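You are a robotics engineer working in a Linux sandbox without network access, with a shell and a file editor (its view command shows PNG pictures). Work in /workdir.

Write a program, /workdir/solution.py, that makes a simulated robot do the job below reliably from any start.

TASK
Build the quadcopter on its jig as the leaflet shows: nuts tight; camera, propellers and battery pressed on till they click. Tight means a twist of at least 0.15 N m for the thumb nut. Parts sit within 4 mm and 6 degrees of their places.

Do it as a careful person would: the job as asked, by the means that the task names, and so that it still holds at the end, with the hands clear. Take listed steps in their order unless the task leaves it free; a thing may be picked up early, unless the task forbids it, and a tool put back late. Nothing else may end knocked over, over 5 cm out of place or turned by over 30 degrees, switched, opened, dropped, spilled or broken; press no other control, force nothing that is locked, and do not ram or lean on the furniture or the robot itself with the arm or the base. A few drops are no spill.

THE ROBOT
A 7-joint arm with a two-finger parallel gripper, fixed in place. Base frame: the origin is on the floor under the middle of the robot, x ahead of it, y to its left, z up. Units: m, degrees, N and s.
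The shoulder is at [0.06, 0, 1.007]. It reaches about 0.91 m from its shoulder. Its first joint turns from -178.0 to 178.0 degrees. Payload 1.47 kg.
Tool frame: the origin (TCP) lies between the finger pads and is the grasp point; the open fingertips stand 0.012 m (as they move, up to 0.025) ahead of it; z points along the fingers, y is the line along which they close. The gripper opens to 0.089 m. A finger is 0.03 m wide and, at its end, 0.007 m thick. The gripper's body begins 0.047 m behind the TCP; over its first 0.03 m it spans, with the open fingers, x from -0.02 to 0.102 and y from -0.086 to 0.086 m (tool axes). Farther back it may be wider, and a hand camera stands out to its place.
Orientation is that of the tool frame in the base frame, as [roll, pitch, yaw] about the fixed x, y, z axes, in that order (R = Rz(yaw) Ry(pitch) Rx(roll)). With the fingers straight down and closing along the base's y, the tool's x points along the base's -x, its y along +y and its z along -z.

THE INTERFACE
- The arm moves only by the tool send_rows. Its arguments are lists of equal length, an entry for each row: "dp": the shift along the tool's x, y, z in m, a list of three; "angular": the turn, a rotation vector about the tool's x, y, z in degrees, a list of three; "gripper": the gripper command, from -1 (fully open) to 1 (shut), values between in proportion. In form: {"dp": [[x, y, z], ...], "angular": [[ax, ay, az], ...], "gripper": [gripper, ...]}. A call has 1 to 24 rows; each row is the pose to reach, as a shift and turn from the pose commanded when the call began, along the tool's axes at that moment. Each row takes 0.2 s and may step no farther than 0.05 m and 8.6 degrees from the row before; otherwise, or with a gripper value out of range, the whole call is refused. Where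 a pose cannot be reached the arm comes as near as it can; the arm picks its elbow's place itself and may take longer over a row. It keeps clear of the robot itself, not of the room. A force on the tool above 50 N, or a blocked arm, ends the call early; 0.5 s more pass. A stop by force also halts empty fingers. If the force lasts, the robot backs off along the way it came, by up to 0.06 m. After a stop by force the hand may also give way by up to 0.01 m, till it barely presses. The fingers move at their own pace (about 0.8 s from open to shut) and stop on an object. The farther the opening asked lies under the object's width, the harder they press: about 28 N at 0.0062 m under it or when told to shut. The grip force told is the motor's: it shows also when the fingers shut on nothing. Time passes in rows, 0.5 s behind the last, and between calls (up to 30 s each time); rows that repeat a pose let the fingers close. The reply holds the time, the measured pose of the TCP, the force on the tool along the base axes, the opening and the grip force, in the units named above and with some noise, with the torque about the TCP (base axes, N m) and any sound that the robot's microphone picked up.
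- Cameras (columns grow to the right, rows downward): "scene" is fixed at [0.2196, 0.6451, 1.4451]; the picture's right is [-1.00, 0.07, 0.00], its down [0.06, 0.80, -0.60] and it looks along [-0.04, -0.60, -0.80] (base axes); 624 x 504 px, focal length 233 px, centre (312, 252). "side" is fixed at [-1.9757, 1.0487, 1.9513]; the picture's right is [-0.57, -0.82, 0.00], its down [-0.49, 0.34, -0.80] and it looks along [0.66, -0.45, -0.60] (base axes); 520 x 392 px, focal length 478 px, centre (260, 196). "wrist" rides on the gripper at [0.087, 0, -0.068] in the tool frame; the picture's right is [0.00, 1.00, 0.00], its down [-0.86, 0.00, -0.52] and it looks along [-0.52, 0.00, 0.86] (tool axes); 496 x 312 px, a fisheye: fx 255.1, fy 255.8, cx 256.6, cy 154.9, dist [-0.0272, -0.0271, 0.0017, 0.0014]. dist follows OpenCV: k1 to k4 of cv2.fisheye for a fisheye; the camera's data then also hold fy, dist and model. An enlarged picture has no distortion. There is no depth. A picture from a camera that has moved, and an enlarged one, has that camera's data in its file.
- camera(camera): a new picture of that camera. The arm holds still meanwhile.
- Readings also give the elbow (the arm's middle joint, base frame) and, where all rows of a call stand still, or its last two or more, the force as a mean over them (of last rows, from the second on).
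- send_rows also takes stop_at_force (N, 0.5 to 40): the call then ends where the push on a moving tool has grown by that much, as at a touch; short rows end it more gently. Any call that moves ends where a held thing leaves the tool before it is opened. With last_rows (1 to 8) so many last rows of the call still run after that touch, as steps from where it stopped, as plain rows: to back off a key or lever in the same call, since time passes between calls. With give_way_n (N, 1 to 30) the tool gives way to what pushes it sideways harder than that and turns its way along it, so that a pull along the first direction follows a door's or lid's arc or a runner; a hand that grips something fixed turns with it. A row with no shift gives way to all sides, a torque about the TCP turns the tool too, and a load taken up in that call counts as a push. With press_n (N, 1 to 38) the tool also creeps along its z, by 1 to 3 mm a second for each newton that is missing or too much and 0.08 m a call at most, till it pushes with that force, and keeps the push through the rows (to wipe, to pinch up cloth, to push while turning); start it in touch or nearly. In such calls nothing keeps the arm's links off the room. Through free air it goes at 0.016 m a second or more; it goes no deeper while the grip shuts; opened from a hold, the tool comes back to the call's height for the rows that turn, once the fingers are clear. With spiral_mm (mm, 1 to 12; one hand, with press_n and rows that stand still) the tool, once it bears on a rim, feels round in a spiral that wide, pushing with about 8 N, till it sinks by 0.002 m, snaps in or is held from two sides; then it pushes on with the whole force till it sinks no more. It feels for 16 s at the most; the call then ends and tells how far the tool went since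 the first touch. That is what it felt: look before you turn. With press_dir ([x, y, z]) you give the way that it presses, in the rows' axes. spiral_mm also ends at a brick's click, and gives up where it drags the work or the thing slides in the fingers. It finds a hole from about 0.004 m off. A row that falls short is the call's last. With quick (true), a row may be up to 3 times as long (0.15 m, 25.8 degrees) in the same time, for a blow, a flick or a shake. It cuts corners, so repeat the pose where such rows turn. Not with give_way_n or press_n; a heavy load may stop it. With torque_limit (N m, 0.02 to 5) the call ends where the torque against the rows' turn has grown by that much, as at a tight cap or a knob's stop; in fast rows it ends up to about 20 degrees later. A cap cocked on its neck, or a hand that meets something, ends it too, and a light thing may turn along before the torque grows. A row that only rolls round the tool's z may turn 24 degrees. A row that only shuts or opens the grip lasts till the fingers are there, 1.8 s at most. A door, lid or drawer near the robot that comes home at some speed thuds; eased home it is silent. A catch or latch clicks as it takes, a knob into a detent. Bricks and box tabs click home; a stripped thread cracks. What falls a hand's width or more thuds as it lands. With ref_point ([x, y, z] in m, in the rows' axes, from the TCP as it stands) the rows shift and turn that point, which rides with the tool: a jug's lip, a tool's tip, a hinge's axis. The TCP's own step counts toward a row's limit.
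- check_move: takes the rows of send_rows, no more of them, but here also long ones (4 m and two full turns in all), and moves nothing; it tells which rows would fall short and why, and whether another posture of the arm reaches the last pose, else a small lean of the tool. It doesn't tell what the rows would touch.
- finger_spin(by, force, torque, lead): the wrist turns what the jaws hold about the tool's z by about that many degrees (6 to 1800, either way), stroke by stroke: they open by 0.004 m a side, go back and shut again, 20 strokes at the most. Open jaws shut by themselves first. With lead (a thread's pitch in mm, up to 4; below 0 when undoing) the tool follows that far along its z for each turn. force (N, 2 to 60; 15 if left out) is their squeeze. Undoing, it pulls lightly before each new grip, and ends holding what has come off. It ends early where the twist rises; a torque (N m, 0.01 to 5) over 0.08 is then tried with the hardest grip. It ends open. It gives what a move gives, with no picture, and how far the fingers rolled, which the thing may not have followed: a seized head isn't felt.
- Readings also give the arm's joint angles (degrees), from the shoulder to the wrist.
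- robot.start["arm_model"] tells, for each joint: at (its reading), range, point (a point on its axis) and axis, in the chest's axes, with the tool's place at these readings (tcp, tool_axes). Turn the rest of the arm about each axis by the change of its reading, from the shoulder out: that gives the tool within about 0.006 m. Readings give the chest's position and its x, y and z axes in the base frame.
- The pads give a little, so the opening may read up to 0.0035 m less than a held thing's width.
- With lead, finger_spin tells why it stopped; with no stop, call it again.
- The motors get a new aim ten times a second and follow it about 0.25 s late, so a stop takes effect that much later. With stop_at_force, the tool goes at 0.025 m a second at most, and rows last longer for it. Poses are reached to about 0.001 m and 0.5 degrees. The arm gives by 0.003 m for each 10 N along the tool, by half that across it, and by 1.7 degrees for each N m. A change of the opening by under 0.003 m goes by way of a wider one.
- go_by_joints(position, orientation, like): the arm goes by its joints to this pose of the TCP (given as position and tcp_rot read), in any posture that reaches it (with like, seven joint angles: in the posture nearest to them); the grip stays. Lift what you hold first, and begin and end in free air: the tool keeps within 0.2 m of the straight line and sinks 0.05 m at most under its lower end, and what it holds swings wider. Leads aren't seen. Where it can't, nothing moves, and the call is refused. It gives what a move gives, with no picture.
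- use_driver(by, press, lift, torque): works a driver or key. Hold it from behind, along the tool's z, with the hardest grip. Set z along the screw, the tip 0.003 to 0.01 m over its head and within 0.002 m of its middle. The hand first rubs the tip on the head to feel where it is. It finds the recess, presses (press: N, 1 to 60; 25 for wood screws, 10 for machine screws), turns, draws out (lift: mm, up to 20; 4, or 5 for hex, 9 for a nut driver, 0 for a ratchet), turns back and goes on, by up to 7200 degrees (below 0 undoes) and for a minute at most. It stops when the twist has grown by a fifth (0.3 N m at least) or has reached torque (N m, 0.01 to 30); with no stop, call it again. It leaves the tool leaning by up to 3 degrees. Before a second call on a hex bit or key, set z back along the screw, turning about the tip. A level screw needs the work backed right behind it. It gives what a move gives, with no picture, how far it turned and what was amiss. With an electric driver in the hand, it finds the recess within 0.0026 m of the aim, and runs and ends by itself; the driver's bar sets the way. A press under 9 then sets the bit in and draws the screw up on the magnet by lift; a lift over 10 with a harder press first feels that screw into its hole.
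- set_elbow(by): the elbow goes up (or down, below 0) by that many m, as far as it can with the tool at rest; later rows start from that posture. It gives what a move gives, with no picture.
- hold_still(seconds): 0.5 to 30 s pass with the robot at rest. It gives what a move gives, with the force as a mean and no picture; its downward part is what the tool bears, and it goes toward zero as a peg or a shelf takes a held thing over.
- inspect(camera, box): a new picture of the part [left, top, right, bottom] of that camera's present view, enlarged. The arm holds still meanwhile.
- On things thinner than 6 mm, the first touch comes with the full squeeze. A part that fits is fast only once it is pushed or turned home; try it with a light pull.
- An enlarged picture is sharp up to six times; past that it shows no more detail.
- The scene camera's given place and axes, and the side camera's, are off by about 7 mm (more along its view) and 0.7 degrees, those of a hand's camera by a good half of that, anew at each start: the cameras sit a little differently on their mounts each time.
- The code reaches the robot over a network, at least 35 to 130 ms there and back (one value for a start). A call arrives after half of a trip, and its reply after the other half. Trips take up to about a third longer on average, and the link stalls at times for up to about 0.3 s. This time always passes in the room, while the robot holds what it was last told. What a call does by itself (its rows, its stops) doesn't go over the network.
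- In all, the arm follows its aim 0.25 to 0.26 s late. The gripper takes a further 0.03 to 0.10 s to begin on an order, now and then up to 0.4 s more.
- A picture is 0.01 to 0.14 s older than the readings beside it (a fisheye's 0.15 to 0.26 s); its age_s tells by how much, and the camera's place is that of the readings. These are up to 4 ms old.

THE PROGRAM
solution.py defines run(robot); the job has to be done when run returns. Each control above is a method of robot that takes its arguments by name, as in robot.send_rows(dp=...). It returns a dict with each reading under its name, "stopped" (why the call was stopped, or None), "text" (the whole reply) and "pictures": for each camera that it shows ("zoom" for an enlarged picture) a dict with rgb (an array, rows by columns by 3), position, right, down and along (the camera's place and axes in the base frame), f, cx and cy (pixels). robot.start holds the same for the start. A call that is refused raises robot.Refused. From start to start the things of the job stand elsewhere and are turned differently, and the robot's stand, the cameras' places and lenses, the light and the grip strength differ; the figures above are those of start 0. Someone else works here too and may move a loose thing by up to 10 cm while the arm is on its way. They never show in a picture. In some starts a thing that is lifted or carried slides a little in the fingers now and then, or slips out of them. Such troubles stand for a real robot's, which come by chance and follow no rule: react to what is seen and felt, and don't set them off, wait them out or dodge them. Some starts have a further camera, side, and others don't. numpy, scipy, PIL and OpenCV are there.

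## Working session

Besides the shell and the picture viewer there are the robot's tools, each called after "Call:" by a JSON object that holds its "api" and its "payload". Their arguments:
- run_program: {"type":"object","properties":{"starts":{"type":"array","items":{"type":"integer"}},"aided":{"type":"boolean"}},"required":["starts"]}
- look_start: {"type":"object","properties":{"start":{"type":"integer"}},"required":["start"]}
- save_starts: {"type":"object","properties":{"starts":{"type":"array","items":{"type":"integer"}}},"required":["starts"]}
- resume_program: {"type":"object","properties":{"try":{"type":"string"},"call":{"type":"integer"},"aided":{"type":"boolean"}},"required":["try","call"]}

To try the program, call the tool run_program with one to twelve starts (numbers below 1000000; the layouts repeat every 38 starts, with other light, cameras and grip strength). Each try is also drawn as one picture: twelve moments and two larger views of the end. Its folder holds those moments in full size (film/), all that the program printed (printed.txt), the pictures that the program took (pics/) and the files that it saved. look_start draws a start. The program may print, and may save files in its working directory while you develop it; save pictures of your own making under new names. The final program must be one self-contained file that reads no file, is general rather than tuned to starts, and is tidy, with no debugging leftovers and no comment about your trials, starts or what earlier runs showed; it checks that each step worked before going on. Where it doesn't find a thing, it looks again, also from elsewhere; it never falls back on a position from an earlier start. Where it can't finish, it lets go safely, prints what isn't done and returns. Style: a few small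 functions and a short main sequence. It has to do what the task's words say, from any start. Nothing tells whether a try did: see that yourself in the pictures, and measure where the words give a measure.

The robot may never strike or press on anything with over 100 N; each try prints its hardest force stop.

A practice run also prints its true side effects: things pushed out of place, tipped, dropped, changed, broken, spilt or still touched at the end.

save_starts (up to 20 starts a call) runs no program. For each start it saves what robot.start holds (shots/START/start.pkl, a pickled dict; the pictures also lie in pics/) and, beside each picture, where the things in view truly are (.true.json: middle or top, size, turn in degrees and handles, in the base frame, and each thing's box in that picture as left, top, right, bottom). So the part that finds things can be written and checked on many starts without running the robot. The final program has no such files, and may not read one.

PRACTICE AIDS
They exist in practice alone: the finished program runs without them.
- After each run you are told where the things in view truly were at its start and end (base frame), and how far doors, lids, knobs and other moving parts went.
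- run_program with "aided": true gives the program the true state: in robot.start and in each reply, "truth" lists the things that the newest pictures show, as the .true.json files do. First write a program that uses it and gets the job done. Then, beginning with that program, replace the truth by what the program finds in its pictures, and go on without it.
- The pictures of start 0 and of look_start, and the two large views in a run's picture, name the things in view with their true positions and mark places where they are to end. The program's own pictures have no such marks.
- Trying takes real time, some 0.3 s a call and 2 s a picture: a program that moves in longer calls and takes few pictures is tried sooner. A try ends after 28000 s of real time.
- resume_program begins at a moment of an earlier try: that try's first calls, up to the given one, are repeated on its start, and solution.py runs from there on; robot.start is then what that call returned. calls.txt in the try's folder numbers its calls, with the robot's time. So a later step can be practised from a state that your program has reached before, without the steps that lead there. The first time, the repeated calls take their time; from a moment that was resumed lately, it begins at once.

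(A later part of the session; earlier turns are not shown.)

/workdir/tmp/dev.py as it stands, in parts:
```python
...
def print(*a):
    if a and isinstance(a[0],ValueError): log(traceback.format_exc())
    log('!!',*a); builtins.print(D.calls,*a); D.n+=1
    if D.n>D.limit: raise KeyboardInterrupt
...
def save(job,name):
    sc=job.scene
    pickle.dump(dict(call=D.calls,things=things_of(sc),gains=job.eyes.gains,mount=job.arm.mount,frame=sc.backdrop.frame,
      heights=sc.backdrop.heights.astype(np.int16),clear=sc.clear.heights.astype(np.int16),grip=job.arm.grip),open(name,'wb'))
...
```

View /workdir/runs/032_start203/film.png

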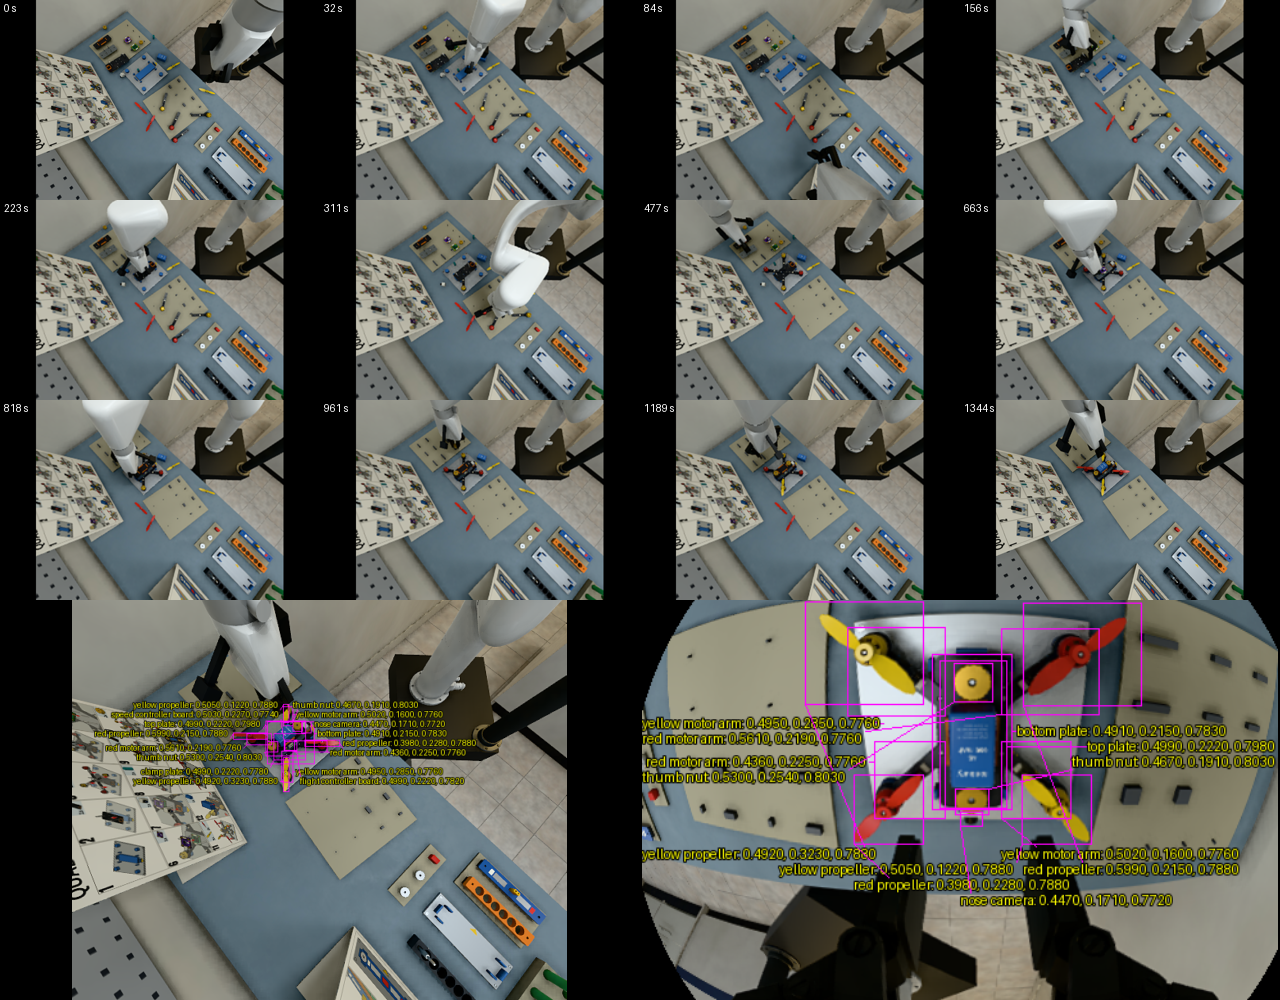

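```bash
cd /workdir; python -c "
from PIL import Image
for s in range(200,210): print(s, Image.open(f'runs/032_start{s}/film.png').size)"; tail -30 runs/032_start203/calls.txt | cut -c1-260; cat runs/032_start208/printed.txt | cut -c1-300
```

```text
200 (1280, 1000)
201 (1280, 1000)
202 (1280, 1000)
203 (1280, 1000)
204 (1280, 1000)
205 (1280, 1000)
206 (1280, 1000)
207 (1280, 1000)
208 (1280, 1000)
209 (1280, 1000)
768 1300.1 s send_rows
769 1300.9 s send_rows
770 1301.6 s send_rows
771 1305.8 s send_rows
772 1307.2 s send_rows
773 1308.3 s send_rows
774 1309.3 s send_rows
775 1312.1 s send_rows
776 1312.2 s inspect
777 1315.5 s send_rows
778 1315.5 s inspect
779 1320.3 s send_rows
780 1320.3 s inspect
781 1321.6 s send_rows
782 1322.8 s send_rows
783 1325.3 s send_rows
784 1326.5 s send_rows
785 1327.8 s send_rows
786 1331.1 s send_rows
787 1331.1 s inspect
788 1332.2 s send_rows
789 1333.0 s send_rows
790 1333.7 s send_rows
791 1334.5 s send_rows
792 1338.1 s send_rows
793 1338.8 s send_rows
794 1340.0 s send_rows
795 1341.3 s send_rows
796 1342.3 s send_rows
797 1343.8 s send_rows
the yellow propeller has moved
the arm did not get to its goal: out of reach
there is no free way for the arm
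```

```bash
cd /workdir; python -c "
from PIL import Image, ImageDraw
ss=[200,201,202,204,205,206,207,208,209]
W=Image.new('RGB',(3*600,3*480))
for k,s in enumerate(ss):
    im=Image.open(f'runs/032_start{s}/film.png').convert('RGB').crop((770,600,1170,920)).resize((600,480),Image.LANCZOS)
    ImageDraw.Draw(im).text((5,5),str(s),fill=(255,255,255))
    W.paste(im,(k%3*600,k//3*480))
W.save('tmp/ends032_wrist.png')
W=Image.new('RGB',(3*600,3*480))
for k,s in enumerate(ss):
    im=Image.open(f'runs/032_start{s}/film.png').convert('RGB').crop((995,400,1245,600)).resize((600,480),Image.LANCZOS)
    ImageDraw.Draw(im).text((5,5),str(s),fill=(255,255,255))
    W.paste(im,(k%3*600,k//3*480))
W.save('tmp/ends032_scene.png')
"
```

```text
(no output)
```

View /workdir/tmp/ends032_wrist.png

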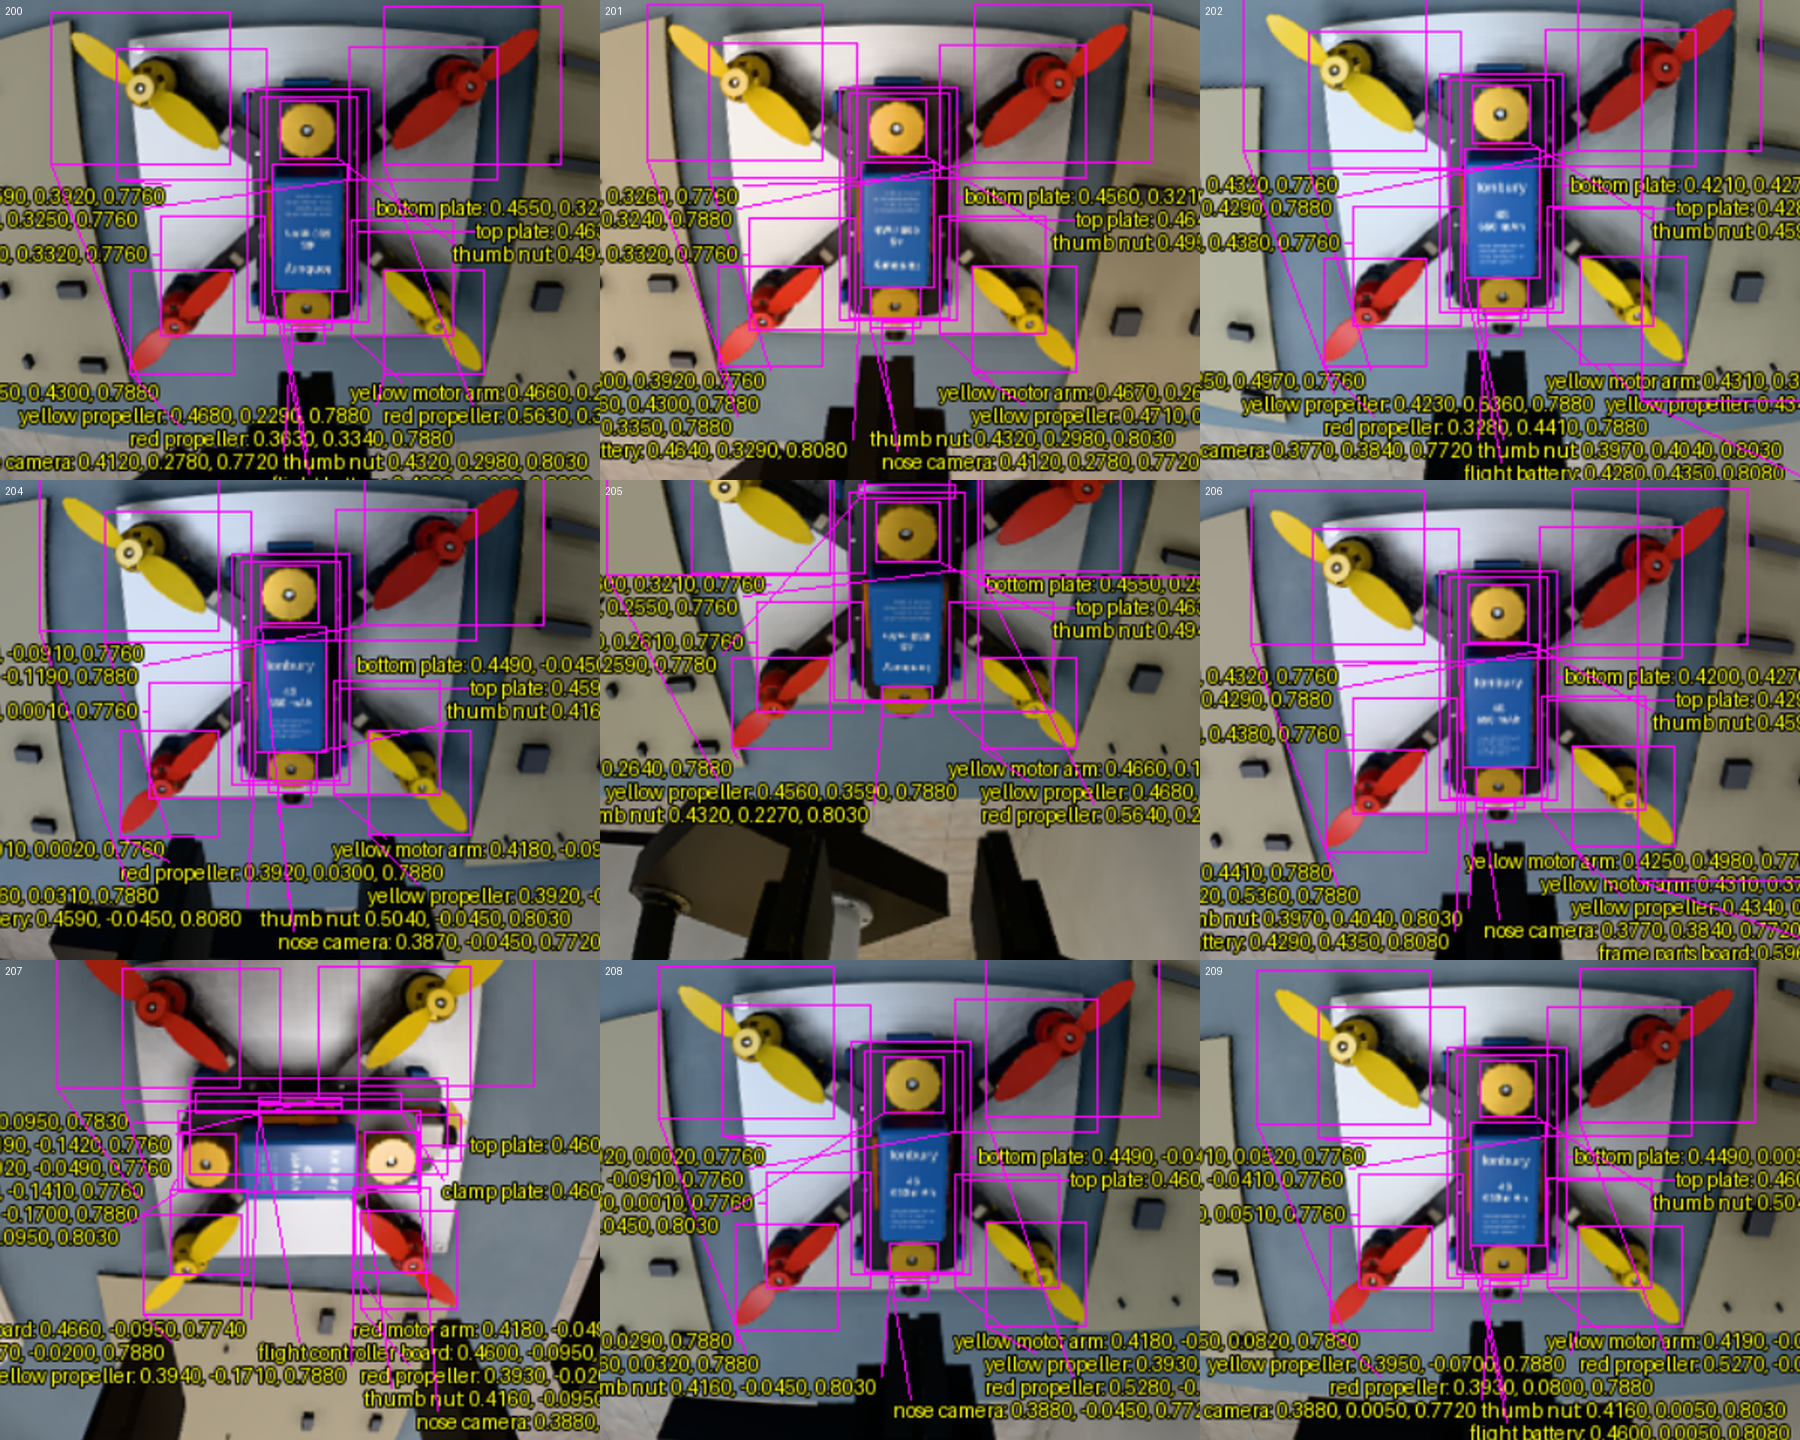

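View /workdir/tmp/ends032_scene.png

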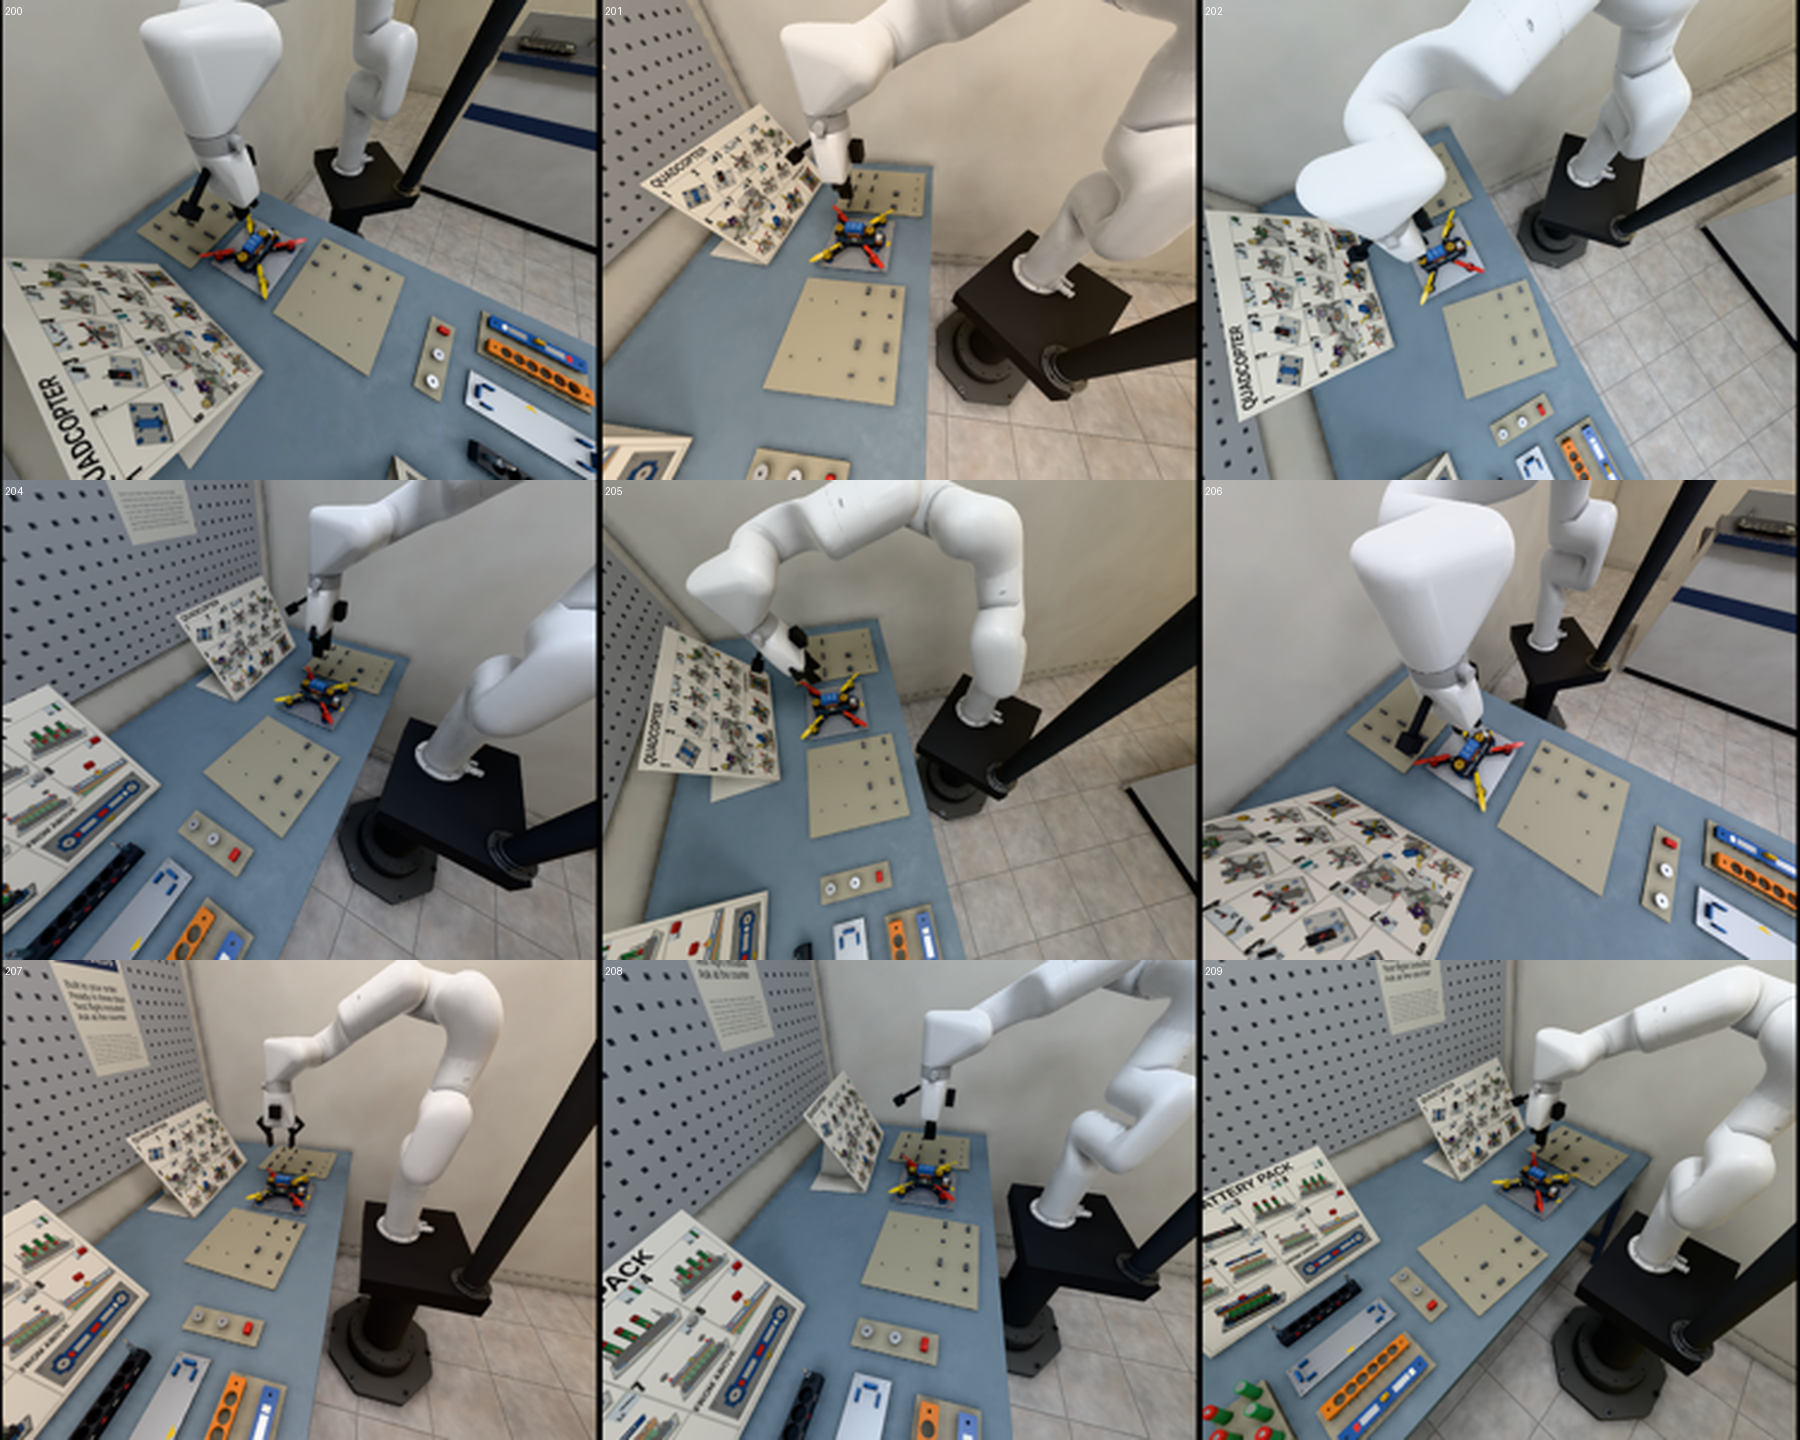

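View /workdir/runs/032_start208/film.png

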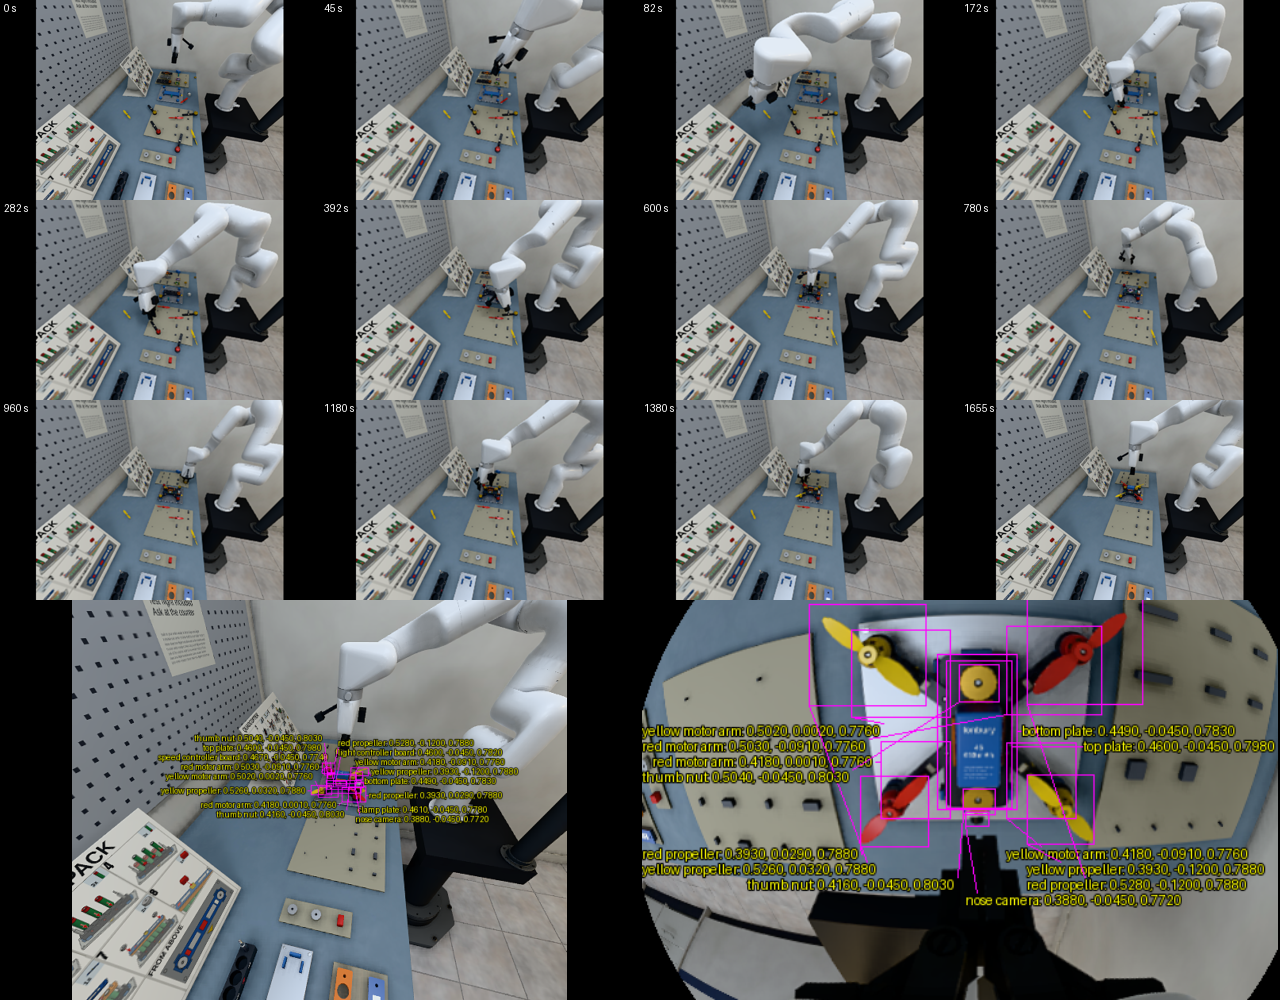

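```bash
cd /workdir; python -c "
from PIL import Image, ImageDraw, ImageChops
import numpy as np
ss=range(200,210)
W=Image.new('RGB',(4*500,3*400))
for k,s in enumerate(ss):
    f=Image.open(f'runs/032_start{s}/film.png').convert('RGB')
    a=np.array(f.crop((35,0,285,200)).resize((500,400),Image.LANCZOS).convert('L'))
    b=np.array(f.crop((995,400,1245,600)).resize((500,400),Image.LANCZOS).convert('L'))
    im=Image.fromarray(np.dstack([a,b,b]))
    ImageDraw.Draw(im).text((5,5),str(s),fill=(255,255,0))
    W.paste(im,(k%4*500,k//4*400))
W.save('tmp/ends032_diff.png')
"; grep -v -E 'send_rows$|inspect$' runs/032_start208/calls.txt | head -40
```

```text
1 0.1 s camera
3 4.8 s go_by_joints
32 55.2 s set_elbow
269 453.7 s set_elbow
359 610.1 s set_elbow
365 618.6 s set_elbow
466 791.0 s set_elbow
557 951.9 s set_elbow
618 1051.6 s set_elbow
705 1192.8 s go_by_joints
800 1367.5 s set_elbow
884 1503.2 s set_elbow
```

View /workdir/tmp/ends032_diff.png

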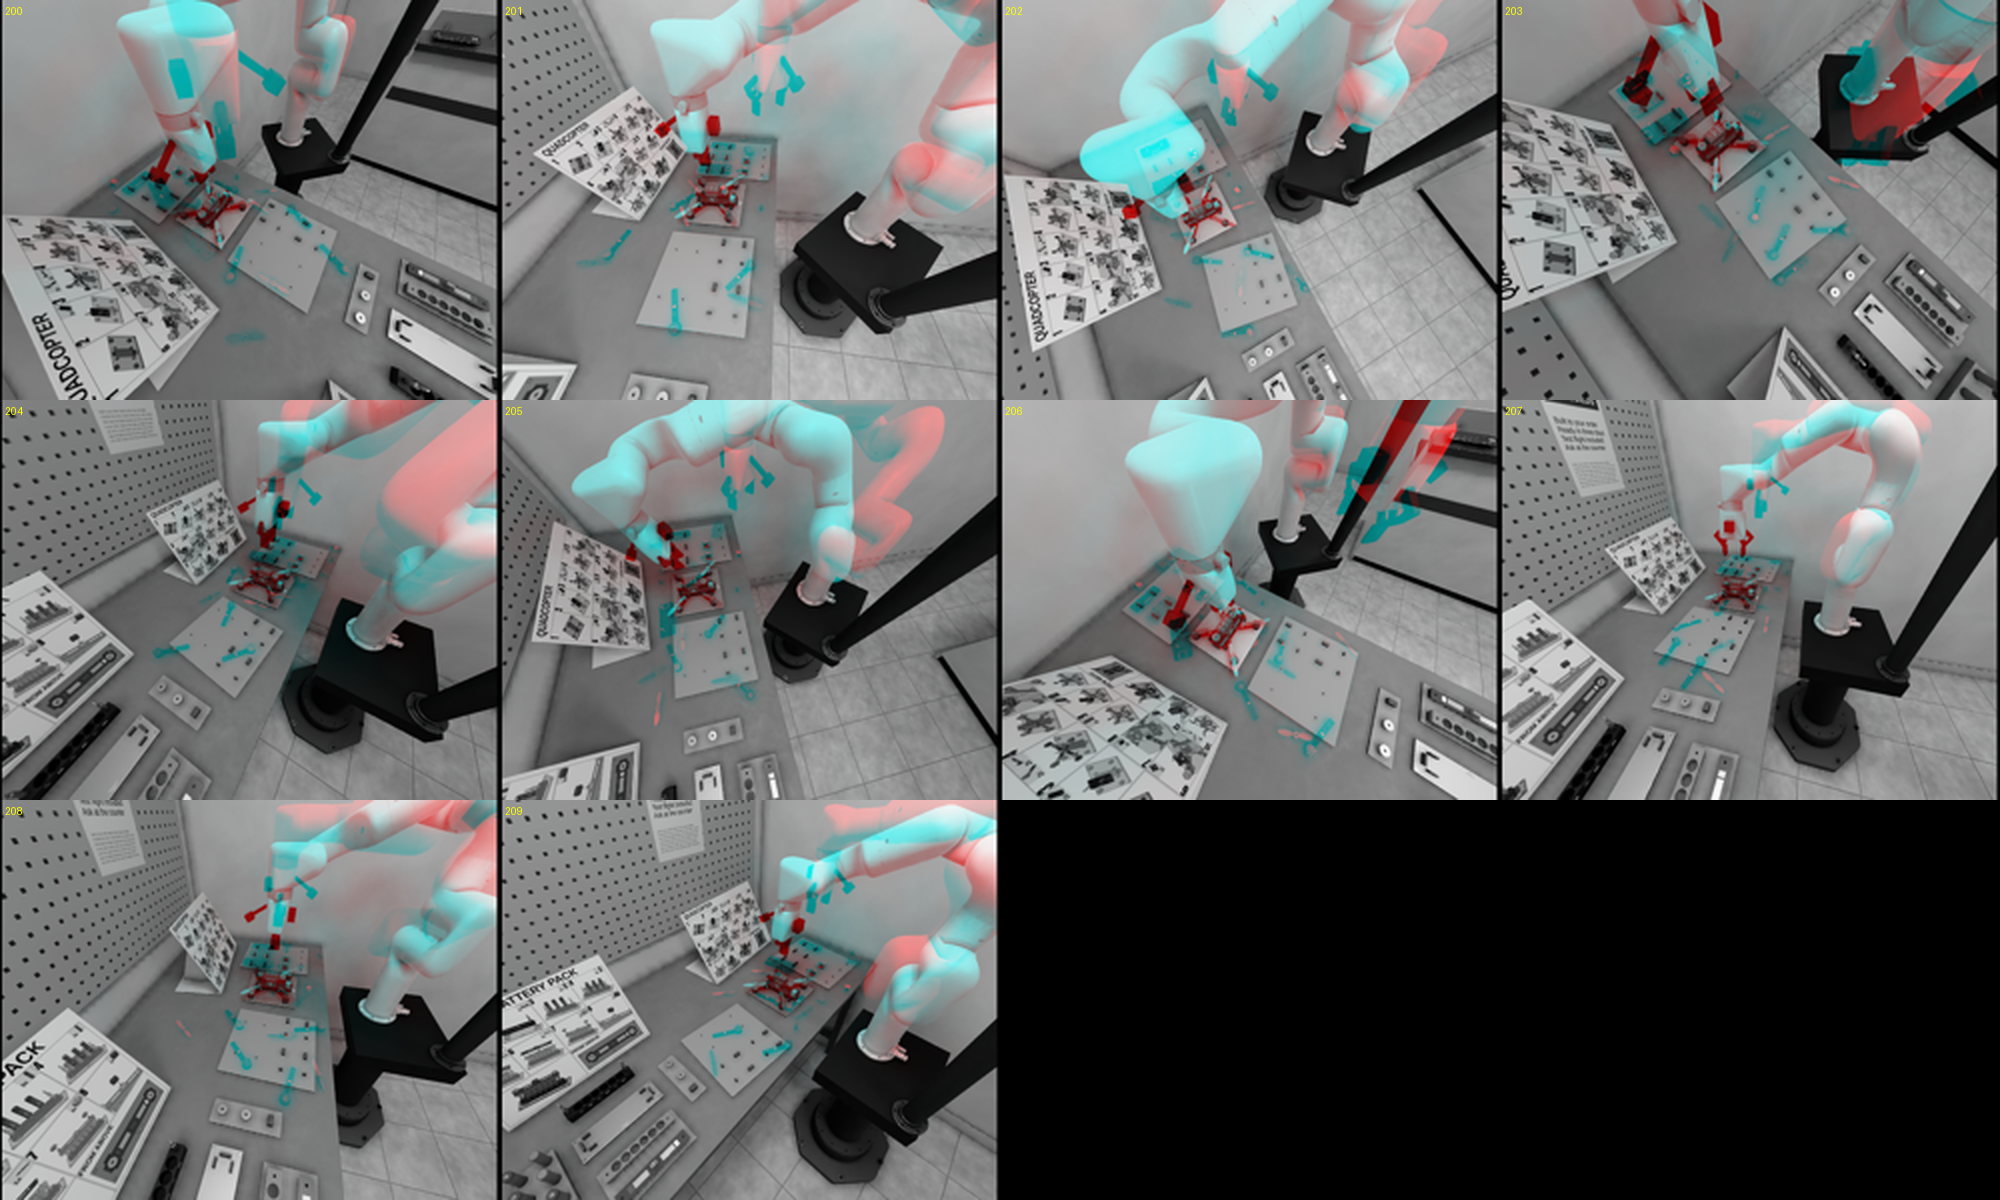

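```bash
cd /workdir; grep -il "torque\|twist\|tight" runs/031_start*/out.txt | head -3; grep -i "torque\|twist\|tight" runs/031_start*/out.txt | cut -c1-210 | head -60; echo; diff -r src tmp/src031; echo; grep -nE "#" solution.py | grep -v -- "-----" | cut -c1-170; grep -niE "trial|earlier|start [0-9]|\brun [0-9]" solution.py; cmp solution.py runs/032_start200/solution.py && echo "file is the one tried"
```

```text
runs/031_start108/out.txt
runs/031_start143/out.txt
runs/031_start145/out.txt
runs/031_start108/out.txt: 540  930.2   . send_rows 13 {'torque_limit': 0.2} z830.0 j55,39,-25,89,18,55,127 F [-1.3, 0.3, 2.3] M [0.0, 0.05, 0.03] o23.3 g22  
runs/031_start108/out.txt: 546  940.6   . send_rows 13 {'torque_limit': 0.2} z827.8 j54,40,-24,87,19,57,126 F [-1.2, 2.4, -0.6] M [0.11, 0.13, 0.0] o23.3 g22  
runs/031_start108/out.txt: 552  950.9   . send_rows 13 {'torque_limit': 0.2} z827.9 j54,40,-24,87,19,57,127 F [-2.2, 1.6, 1.9] M [0.03, 0.05, 0.04] o23.5 g22  
runs/031_start108/out.txt: 558  961.5   . send_rows 13 {'torque_limit': 0.2} z827.4 j54,40,-24,87,19,57,127 F [-3.2, 0.4, 0.1] M [0.02, 0.09, 0.01] o24.0 g22  
runs/031_start108/out.txt: 564  972.1   . send_rows 13 {'torque_limit': 0.2} z828.2 j54,40,-24,87,18,57,127 F [-1.4, 1.2, 0.5] M [-0.01, 0.01, 0.03] o23.7 g22  
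runs/031_start108/out.txt: 570  982.6   . send_rows 13 {'torque_limit': 0.2} z827.2 j54,40,-24,87,18,57,127 F [-0.7, -0.7, 2.5] M [0.07, -0.01, -0.02] o23.4 g22  
runs/031_start108/out.txt: 576  991.6   . send_rows 6 {'torque_limit': 0.2} z828.2 j32,37,4,88,-3,55,-9 F [0.0, 0.9, 2.4] M [-0.02, -0.01, 0.03] o23.6 g21  
runs/031_start108/out.txt: 605 1041.6   . send_rows 13 {'torque_limit': 0.2} z830.2 j54,22,-21,113,10,45,132 F [0.9, 0.8, -0.3] M [0.0, 0.07, 0.01] o24.0 g21  
runs/031_start108/out.txt: 611 1051.8   . send_rows 13 {'torque_limit': 0.2} z827.8 j54,24,-21,112,11,46,132 F [-1.0, -1.9, 0.3] M [-0.02, 0.03, 0.01] o23.1 g21  
runs/031_start108/out.txt: 617 1062.2   . send_rows 13 {'torque_limit': 0.2} z828.4 j54,24,-21,112,12,46,133 F [-0.8, 0.8, 3.4] M [0.01, 0.0, 0.02] o23.8 g22  
runs/031_start108/out.txt: 623 1072.6   . send_rows 13 {'torque_limit': 0.2} z827.2 j53,24,-21,112,12,46,132 F [-0.1, 1.1, 0.2] M [-0.02, 0.03, 0.03] o23.2 g22  
runs/031_start108/out.txt: 629 1083.2   . send_rows 13 {'torque_limit': 0.2} z827.0 j53,23,-21,112,12,46,132 F [-0.1, 0.6, 0.0] M [-0.02, 0.01, 0.0] o24.0 g21  
runs/031_start108/out.txt: 635 1094.3   . send_rows 13 {'torque_limit': 0.2} z828.2 j53,24,-21,112,12,47,132 F [-0.6, -0.2, 0.0] M [-0.01, -0.01, -0.02] o23.7 g22  
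runs/031_start108/out.txt: 641 1103.1   . send_rows 5 {'torque_limit': 0.2} z827.7 j25,22,10,112,-5,46,-42 F [-0.7, -1.0, 2.8] M [-0.04, -0.01, -0.03] o23.6 g22  
runs/031_start108/out.txt: 657 1129.1   . send_rows 24 {'torque_limit': 0.2134} z827.8 j60,25,-28,112,16,47,131 F [-0.3, -0.3, 2.7] M [0.02, -0.01, 0.0] o23.5 g21  
runs/031_start108/out.txt: 663 1143.1   . send_rows 22 {'torque_limit': 0.20257999999999998} z827.6 j50,23,-18,112,9,46,83 F [-0.5, -0.6, -0.5] M [-0.02, 0.03, -0.07] o23.1 g22 STOP row 19: the torque grew by t
runs/031_start108/out.txt: 669 1151.9   . send_rows 23 {'torque_limit': 0.19661} z826.9 j20,23,14,112,-8,46,-97 F [0.3, -1.5, 1.0] M [0.01, -0.01, -0.01] o23.3 g22 STOP row 4: the torque grew by the amount aske
runs/031_start108/out.txt: 672 1155.1 TIGHT False
runs/031_start108/out.txt: 680 1170.0   . send_rows 23 {'torque_limit': 0.20952} z827.9 j59,42,-31,86,24,59,125 F [-2.9, 0.2, 1.7] M [0.05, -0.01, 0.12] o23.1 g22  
runs/031_start108/out.txt: 686 1182.7   . send_rows 22 {'torque_limit': 0.20742999999999998} z827.6 j40,38,-6,88,4,55,-7 F [-0.4, -0.2, 1.2] M [-0.01, -0.02, 0.03] o23.5 g22 STOP row 11: the torque grew by the 
runs/031_start108/out.txt: 692 1190.2   . send_rows 23 {'torque_limit': 0.19952} z827.5 j22,39,18,88,-13,56,-119 F [0.4, 0.4, 1.3] M [0.02, -0.01, -0.04] o23.1 g22 STOP row 3: the torque grew by the amount aske
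runs/031_start108/out.txt: 695 1193.4 TIGHT False
runs/031_start108/out.txt: 703 1204.0   . send_rows 24 {'torque_limit': 0.21728} z828.1 j14,24,21,112,-11,46,-123 F [1.0, -0.7, 0.0] M [-0.01, -0.03, -0.02] o23.6 g21 STOP row 4: the torque grew by the amount a
runs/031_start108/out.txt: 706 1207.3 TIGHT True
runs/031_start143/out.txt: 633 1144.5   . send_rows 13 {'torque_limit': 0.2} z829.9 j76,40,-34,90,25,56,127 F [3.0, 1.6, -0.4] M [0.07, -0.02, 0.04] o23.9 g27  
runs/031_start143/out.txt: 639 1155.2   . send_rows 13 {'torque_limit': 0.2} z827.6 j76,41,-34,89,26,57,127 F [-0.4, -0.7, 3.1] M [-0.05, 0.02, -0.01] o24.2 g27  
runs/031_start143/out.txt: 645 1165.9   . send_rows 13 {'torque_limit': 0.2} z827.5 j76,41,-34,89,26,58,127 F [0.9, -2.3, -0.1] M [-0.01, -0.02, 0.0] o23.1 g27  
runs/031_start143/out.txt: 651 1176.6   . send_rows 13 {'torque_limit': 0.2} z827.9 j75,41,-34,89,26,58,127 F [-0.1, 0.4, -0.1] M [-0.01, 0.0, -0.03] o23.0 g26  
runs/031_start143/out.txt: 657 1188.6   . send_rows 13 {'torque_limit': 0.2} z827.6 j75,41,-34,89,26,58,127 F [-0.3, 0.8, -0.4] M [0.04, -0.03, -0.04] o23.2 g27  
runs/031_start143/out.txt: 663 1200.8   . send_rows 13 {'torque_limit': 0.2} z827.3 j75,41,-33,89,25,58,127 F [-0.6, 0.0, -0.1] M [-0.01, 0.01, -0.04] o23.6 g27  
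runs/031_start143/out.txt: 669 1210.4   . send_rows 6 {'torque_limit': 0.2} z827.6 j54,36,-5,90,4,54,-17 F [0.3, 0.5, 0.5] M [-0.07, 0.02, 0.01] o24.0 g27  
runs/031_start143/out.txt: 720 1306.7   . send_rows 13 {'torque_limit': 0.2} z830.9 j87,24,-39,115,20,46,133 F [3.3, 0.9, 0.5] M [0.0, 0.0, 0.03] o24.0 g27  
runs/031_start143/out.txt: 726 1317.8   . send_rows 13 {'torque_limit': 0.2} z828.2 j86,26,-39,114,22,48,132 F [0.4, -0.6, 2.8] M [0.0, 0.03, -0.02] o23.7 g27  
runs/031_start143/out.txt: 732 1328.6   . send_rows 13 {'torque_limit': 0.2} z826.5 j86,26,-39,114,22,47,132 F [0.6, 0.4, 0.4] M [0.06, 0.0, -0.02] o23.3 g27  
runs/031_start143/out.txt: 738 1339.5   . send_rows 13 {'torque_limit': 0.2} z828.3 j87,26,-40,114,22,48,133 F [1.2, -1.9, 1.2] M [0.0, 0.0, 0.02] o24.1 g26  
runs/031_start143/out.txt: 744 1350.1   . send_rows 13 {'torque_limit': 0.2} z827.5 j86,26,-39,114,22,47,132 F [-0.4, -1.5, 1.9] M [0.01, 0.02, 0.02] o23.0 g27  
runs/031_start143/out.txt: 750 1361.0   . send_rows 13 {'torque_limit': 0.2} z827.6 j86,26,-39,114,22,47,133 F [-0.6, -1.6, 2.2] M [0.0, 0.01, 0.03] o23.9 g27  
runs/031_start143/out.txt: 756 1369.8   . send_rows 4 {'torque_limit': 0.2} z828.2 j56,21,-6,114,3,45,-46 F [0.5, -2.6, 2.9] M [-0.02, 0.01, 0.01] o23.8 g26  
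runs/031_start143/out.txt: 772 1396.1   . send_rows 24 {'torque_limit': 0.24} z827.8 j91,28,-45,114,26,49,130 F [0.2, -0.3, 2.5] M [-0.02, -0.01, 0.04] o24.0 g27  
runs/031_start143/out.txt: 778 1409.2   . send_rows 22 {'torque_limit': 0.235} z827.7 j91,29,-45,113,26,50,130 F [-0.9, -1.4, 4.2] M [-0.02, 0.02, 0.14] o23.7 g27  
runs/031_start143/out.txt: 784 1420.3   . send_rows 22 {'torque_limit': 0.22999999999999998} z827.4 j55,21,-5,114,2,45,-76 F [-0.5, -0.5, 0.0] M [-0.01, 0.0, -0.01] o23.7 g27 STOP row 5: the torque grew by the 
runs/031_start143/out.txt: 790 1426.9   . send_rows 23 {'torque_limit': 0.22499999999999998} z828.2 j46,21,5,114,-2,45,-128 F [0.5, -1.4, 0.5] M [0.07, -0.04, -0.07] o23.1 g27 STOP row 3: the torque grew by the
runs/031_start143/out.txt: 793 1430.3 TIGHT False
runs/031_start143/out.txt: 801 1446.4   . send_rows 24 {'torque_limit': 0.24} z828.5 j84,46,-46,89,36,61,125 F [1.6, 1.2, 0.0] M [-0.03, 0.02, 0.1] o23.2 g27  
runs/031_start143/out.txt: 807 1457.5   . send_rows 22 {'torque_limit': 0.235} z828.0 j58,37,-11,89,8,55,-58 F [0.4, 1.1, 1.2] M [0.03, -0.01, -0.03] o23.2 g27 STOP row 7: the torque grew by the amount asked; t
runs/031_start143/out.txt: 813 1464.2   . send_rows 23 {'torque_limit': 0.22999999999999998} z828.7 j45,36,6,90,-4,54,-132 F [0.2, -0.3, 0.2] M [0.0, 0.02, -0.03] o23.2 g27 STOP row 3: the torque grew by the am
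runs/031_start143/out.txt: 816 1468.0 TIGHT False
runs/031_start143/out.txt: 824 1478.9   . send_rows 24 {'torque_limit': 0.24} z827.9 j46,21,5,114,-3,45,-121 F [-0.6, -0.4, -0.1] M [-0.02, -0.03, 0.12] o23.4 g26 STOP row 3: the torque grew by the amount asked
runs/031_start143/out.txt: 827 1482.3 TIGHT True
runs/031_start145/out.txt: 504  845.4   . send_rows 13 {'torque_limit': 0.2} z830.9 j64,52,-37,73,31,64,128 F [0.7, 0.3, 0.8] M [-0.07, -0.01, -0.04] o23.4 g28  
runs/031_start145/out.txt: 510  856.2   . send_rows 13 {'torque_limit': 0.2} z827.8 j63,53,-37,71,31,66,129 F [0.8, 0.1, 0.6] M [0.0, -0.02, 0.04] o23.7 g28  
runs/031_start145/out.txt: 516  866.7   . send_rows 13 {'torque_limit': 0.2} z828.4 j63,53,-37,70,32,67,130 F [1.0, 3.8, 0.4] M [0.07, 0.01, 0.02] o24.1 g28  
runs/031_start145/out.txt: 522  877.4   . send_rows 13 {'torque_limit': 0.2} z827.9 j64,53,-38,71,32,66,129 F [-0.8, 1.9, 1.1] M [0.06, -0.05, 0.02] o24.0 g28  
runs/031_start145/out.txt: 528  888.2   . send_rows 13 {'torque_limit': 0.2} z827.4 j63,53,-37,70,31,67,130 F [1.8, 1.1, 0.1] M [0.1, 0.03, 0.01] o23.1 g28  
runs/031_start145/out.txt: 534  899.0   . send_rows 13 {'torque_limit': 0.2} z828.1 j64,53,-38,70,32,66,130 F [-0.4, 3.1, 1.0] M [0.08, 0.09, -0.01] o23.5 g28  
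runs/031_start145/out.txt: 540  907.8   . send_rows 5 {'torque_limit': 0.2} z827.6 j46,47,-8,71,7,62,-28 F [-2.4, 1.8, 3.7] M [0.01, 0.13, 0.01] o23.8 g28  
runs/031_start145/out.txt: 569  954.4   . send_rows 13 {'torque_limit': 0.2} z833.5 j78,37,-45,101,32,54,127 F [-0.9, 2.7, -0.5] M [0.02, 0.12, 0.04] o23.3 g28  
runs/031_start145/out.txt: 575  965.2   . send_rows 13 {'torque_limit': 0.2} z827.4 j77,38,-45,100,32,56,128 F [0.6, -2.9, 0.9] M [0.0, 0.0, 0.04] o23.6 g28  
runs/031_start145/out.txt: 581  975.6   . send_rows 13 {'torque_limit': 0.2} z826.9 j78,39,-46,100,33,56,127 F [-0.3, -0.2, -0.3] M [0.04, -0.03, -0.01] o24.1 g28  
runs/031_start145/out.txt: 587  986.2   . send_rows 13 {'torque_limit': 0.2} z828.1 j78,39,-46,100,33,56,128 F [-1.3, 0.5, 2.5] M [0.0, 0.02, -0.05] o23.8 g28  

diff -r src/b_parts.py tmp/src031/b_parts.py
87c87
<     faces = [Faces((0, 0, 4.3), ACROSS, 14, 2, 8.6, past=-1.8),
---
>     faces = [Faces((0, 0, 4.3), ACROSS, 14, 2, 8.6, past=-1.8), *[Faces((24 * s, 0, 2.4), ACROSS, 14, 2, 2, -1.2) for s in SIGNS],

228:# Two opposite faces: their middle, the headings they run along, their distance, length and height,
229:# how much they are liked for a grip, how far past them the fingertips may reach, and how they are tipped over.
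263:        self.misses = []  # the frames of the faces that the fingers have failed to take it by, where it lies
375:# The leaflet's steps: a part's seat on the bottom plate, the step whose part carries it, how far it is guided there,
376:# from how high it may slide home by itself, how high it may stand before it is made fast, how that is done,
377:# and how near to which spot on its length the fingers have to hold it.
393:FRAME, STACK = 5, 14  # how many steps there are up to the last arm, and up to the last nut
404:# For both ends of a way: by what share the hand draws back toward the middle of the bench, and straightens up.
1309:# The tool's pose and the faces' in the part's frame, those faces, the part's goal, and how far above it the fingers let go.
1675:STROKE = 150  # the wrist turns a nut between minus and plus this angle
1676:RUN_DOWN = 1800  # the turn that takes a nut from the start of its thread to just over the top plate
1677:TIGHT = 0.24  # N m, with a margin for the noise of the readings
1678:SLIP_LEVER = 0.0097  # m: the pads slip round a nut at a twist of a little over their squeeze times this
840:        trial = jiggled(poses[RANDOM.integers(len(poses), size=160)], middle, eye, size * 0.8 ** k, free)
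841:        poses = np.concatenate([poses, trial])
951:        trials = np.concatenate([poses, jiggled(np.tile(poses, (24, 1, 1)), kind.shape.middle, view.eye, size, free)])
952:        scores = score(trials, 48).reshape(25, -1)
953:        poses = trials[np.argmax(scores, 0) * len(poses) + np.arange(len(poses))]
1252:        trials = [Thing(thing.kind, thing.T) for _ in range(2)]
1253:        fits = [(self.settle(t, views, planes, ground, size), t) for t, size in zip(trials, (0, 3))]
file is the one tried
```

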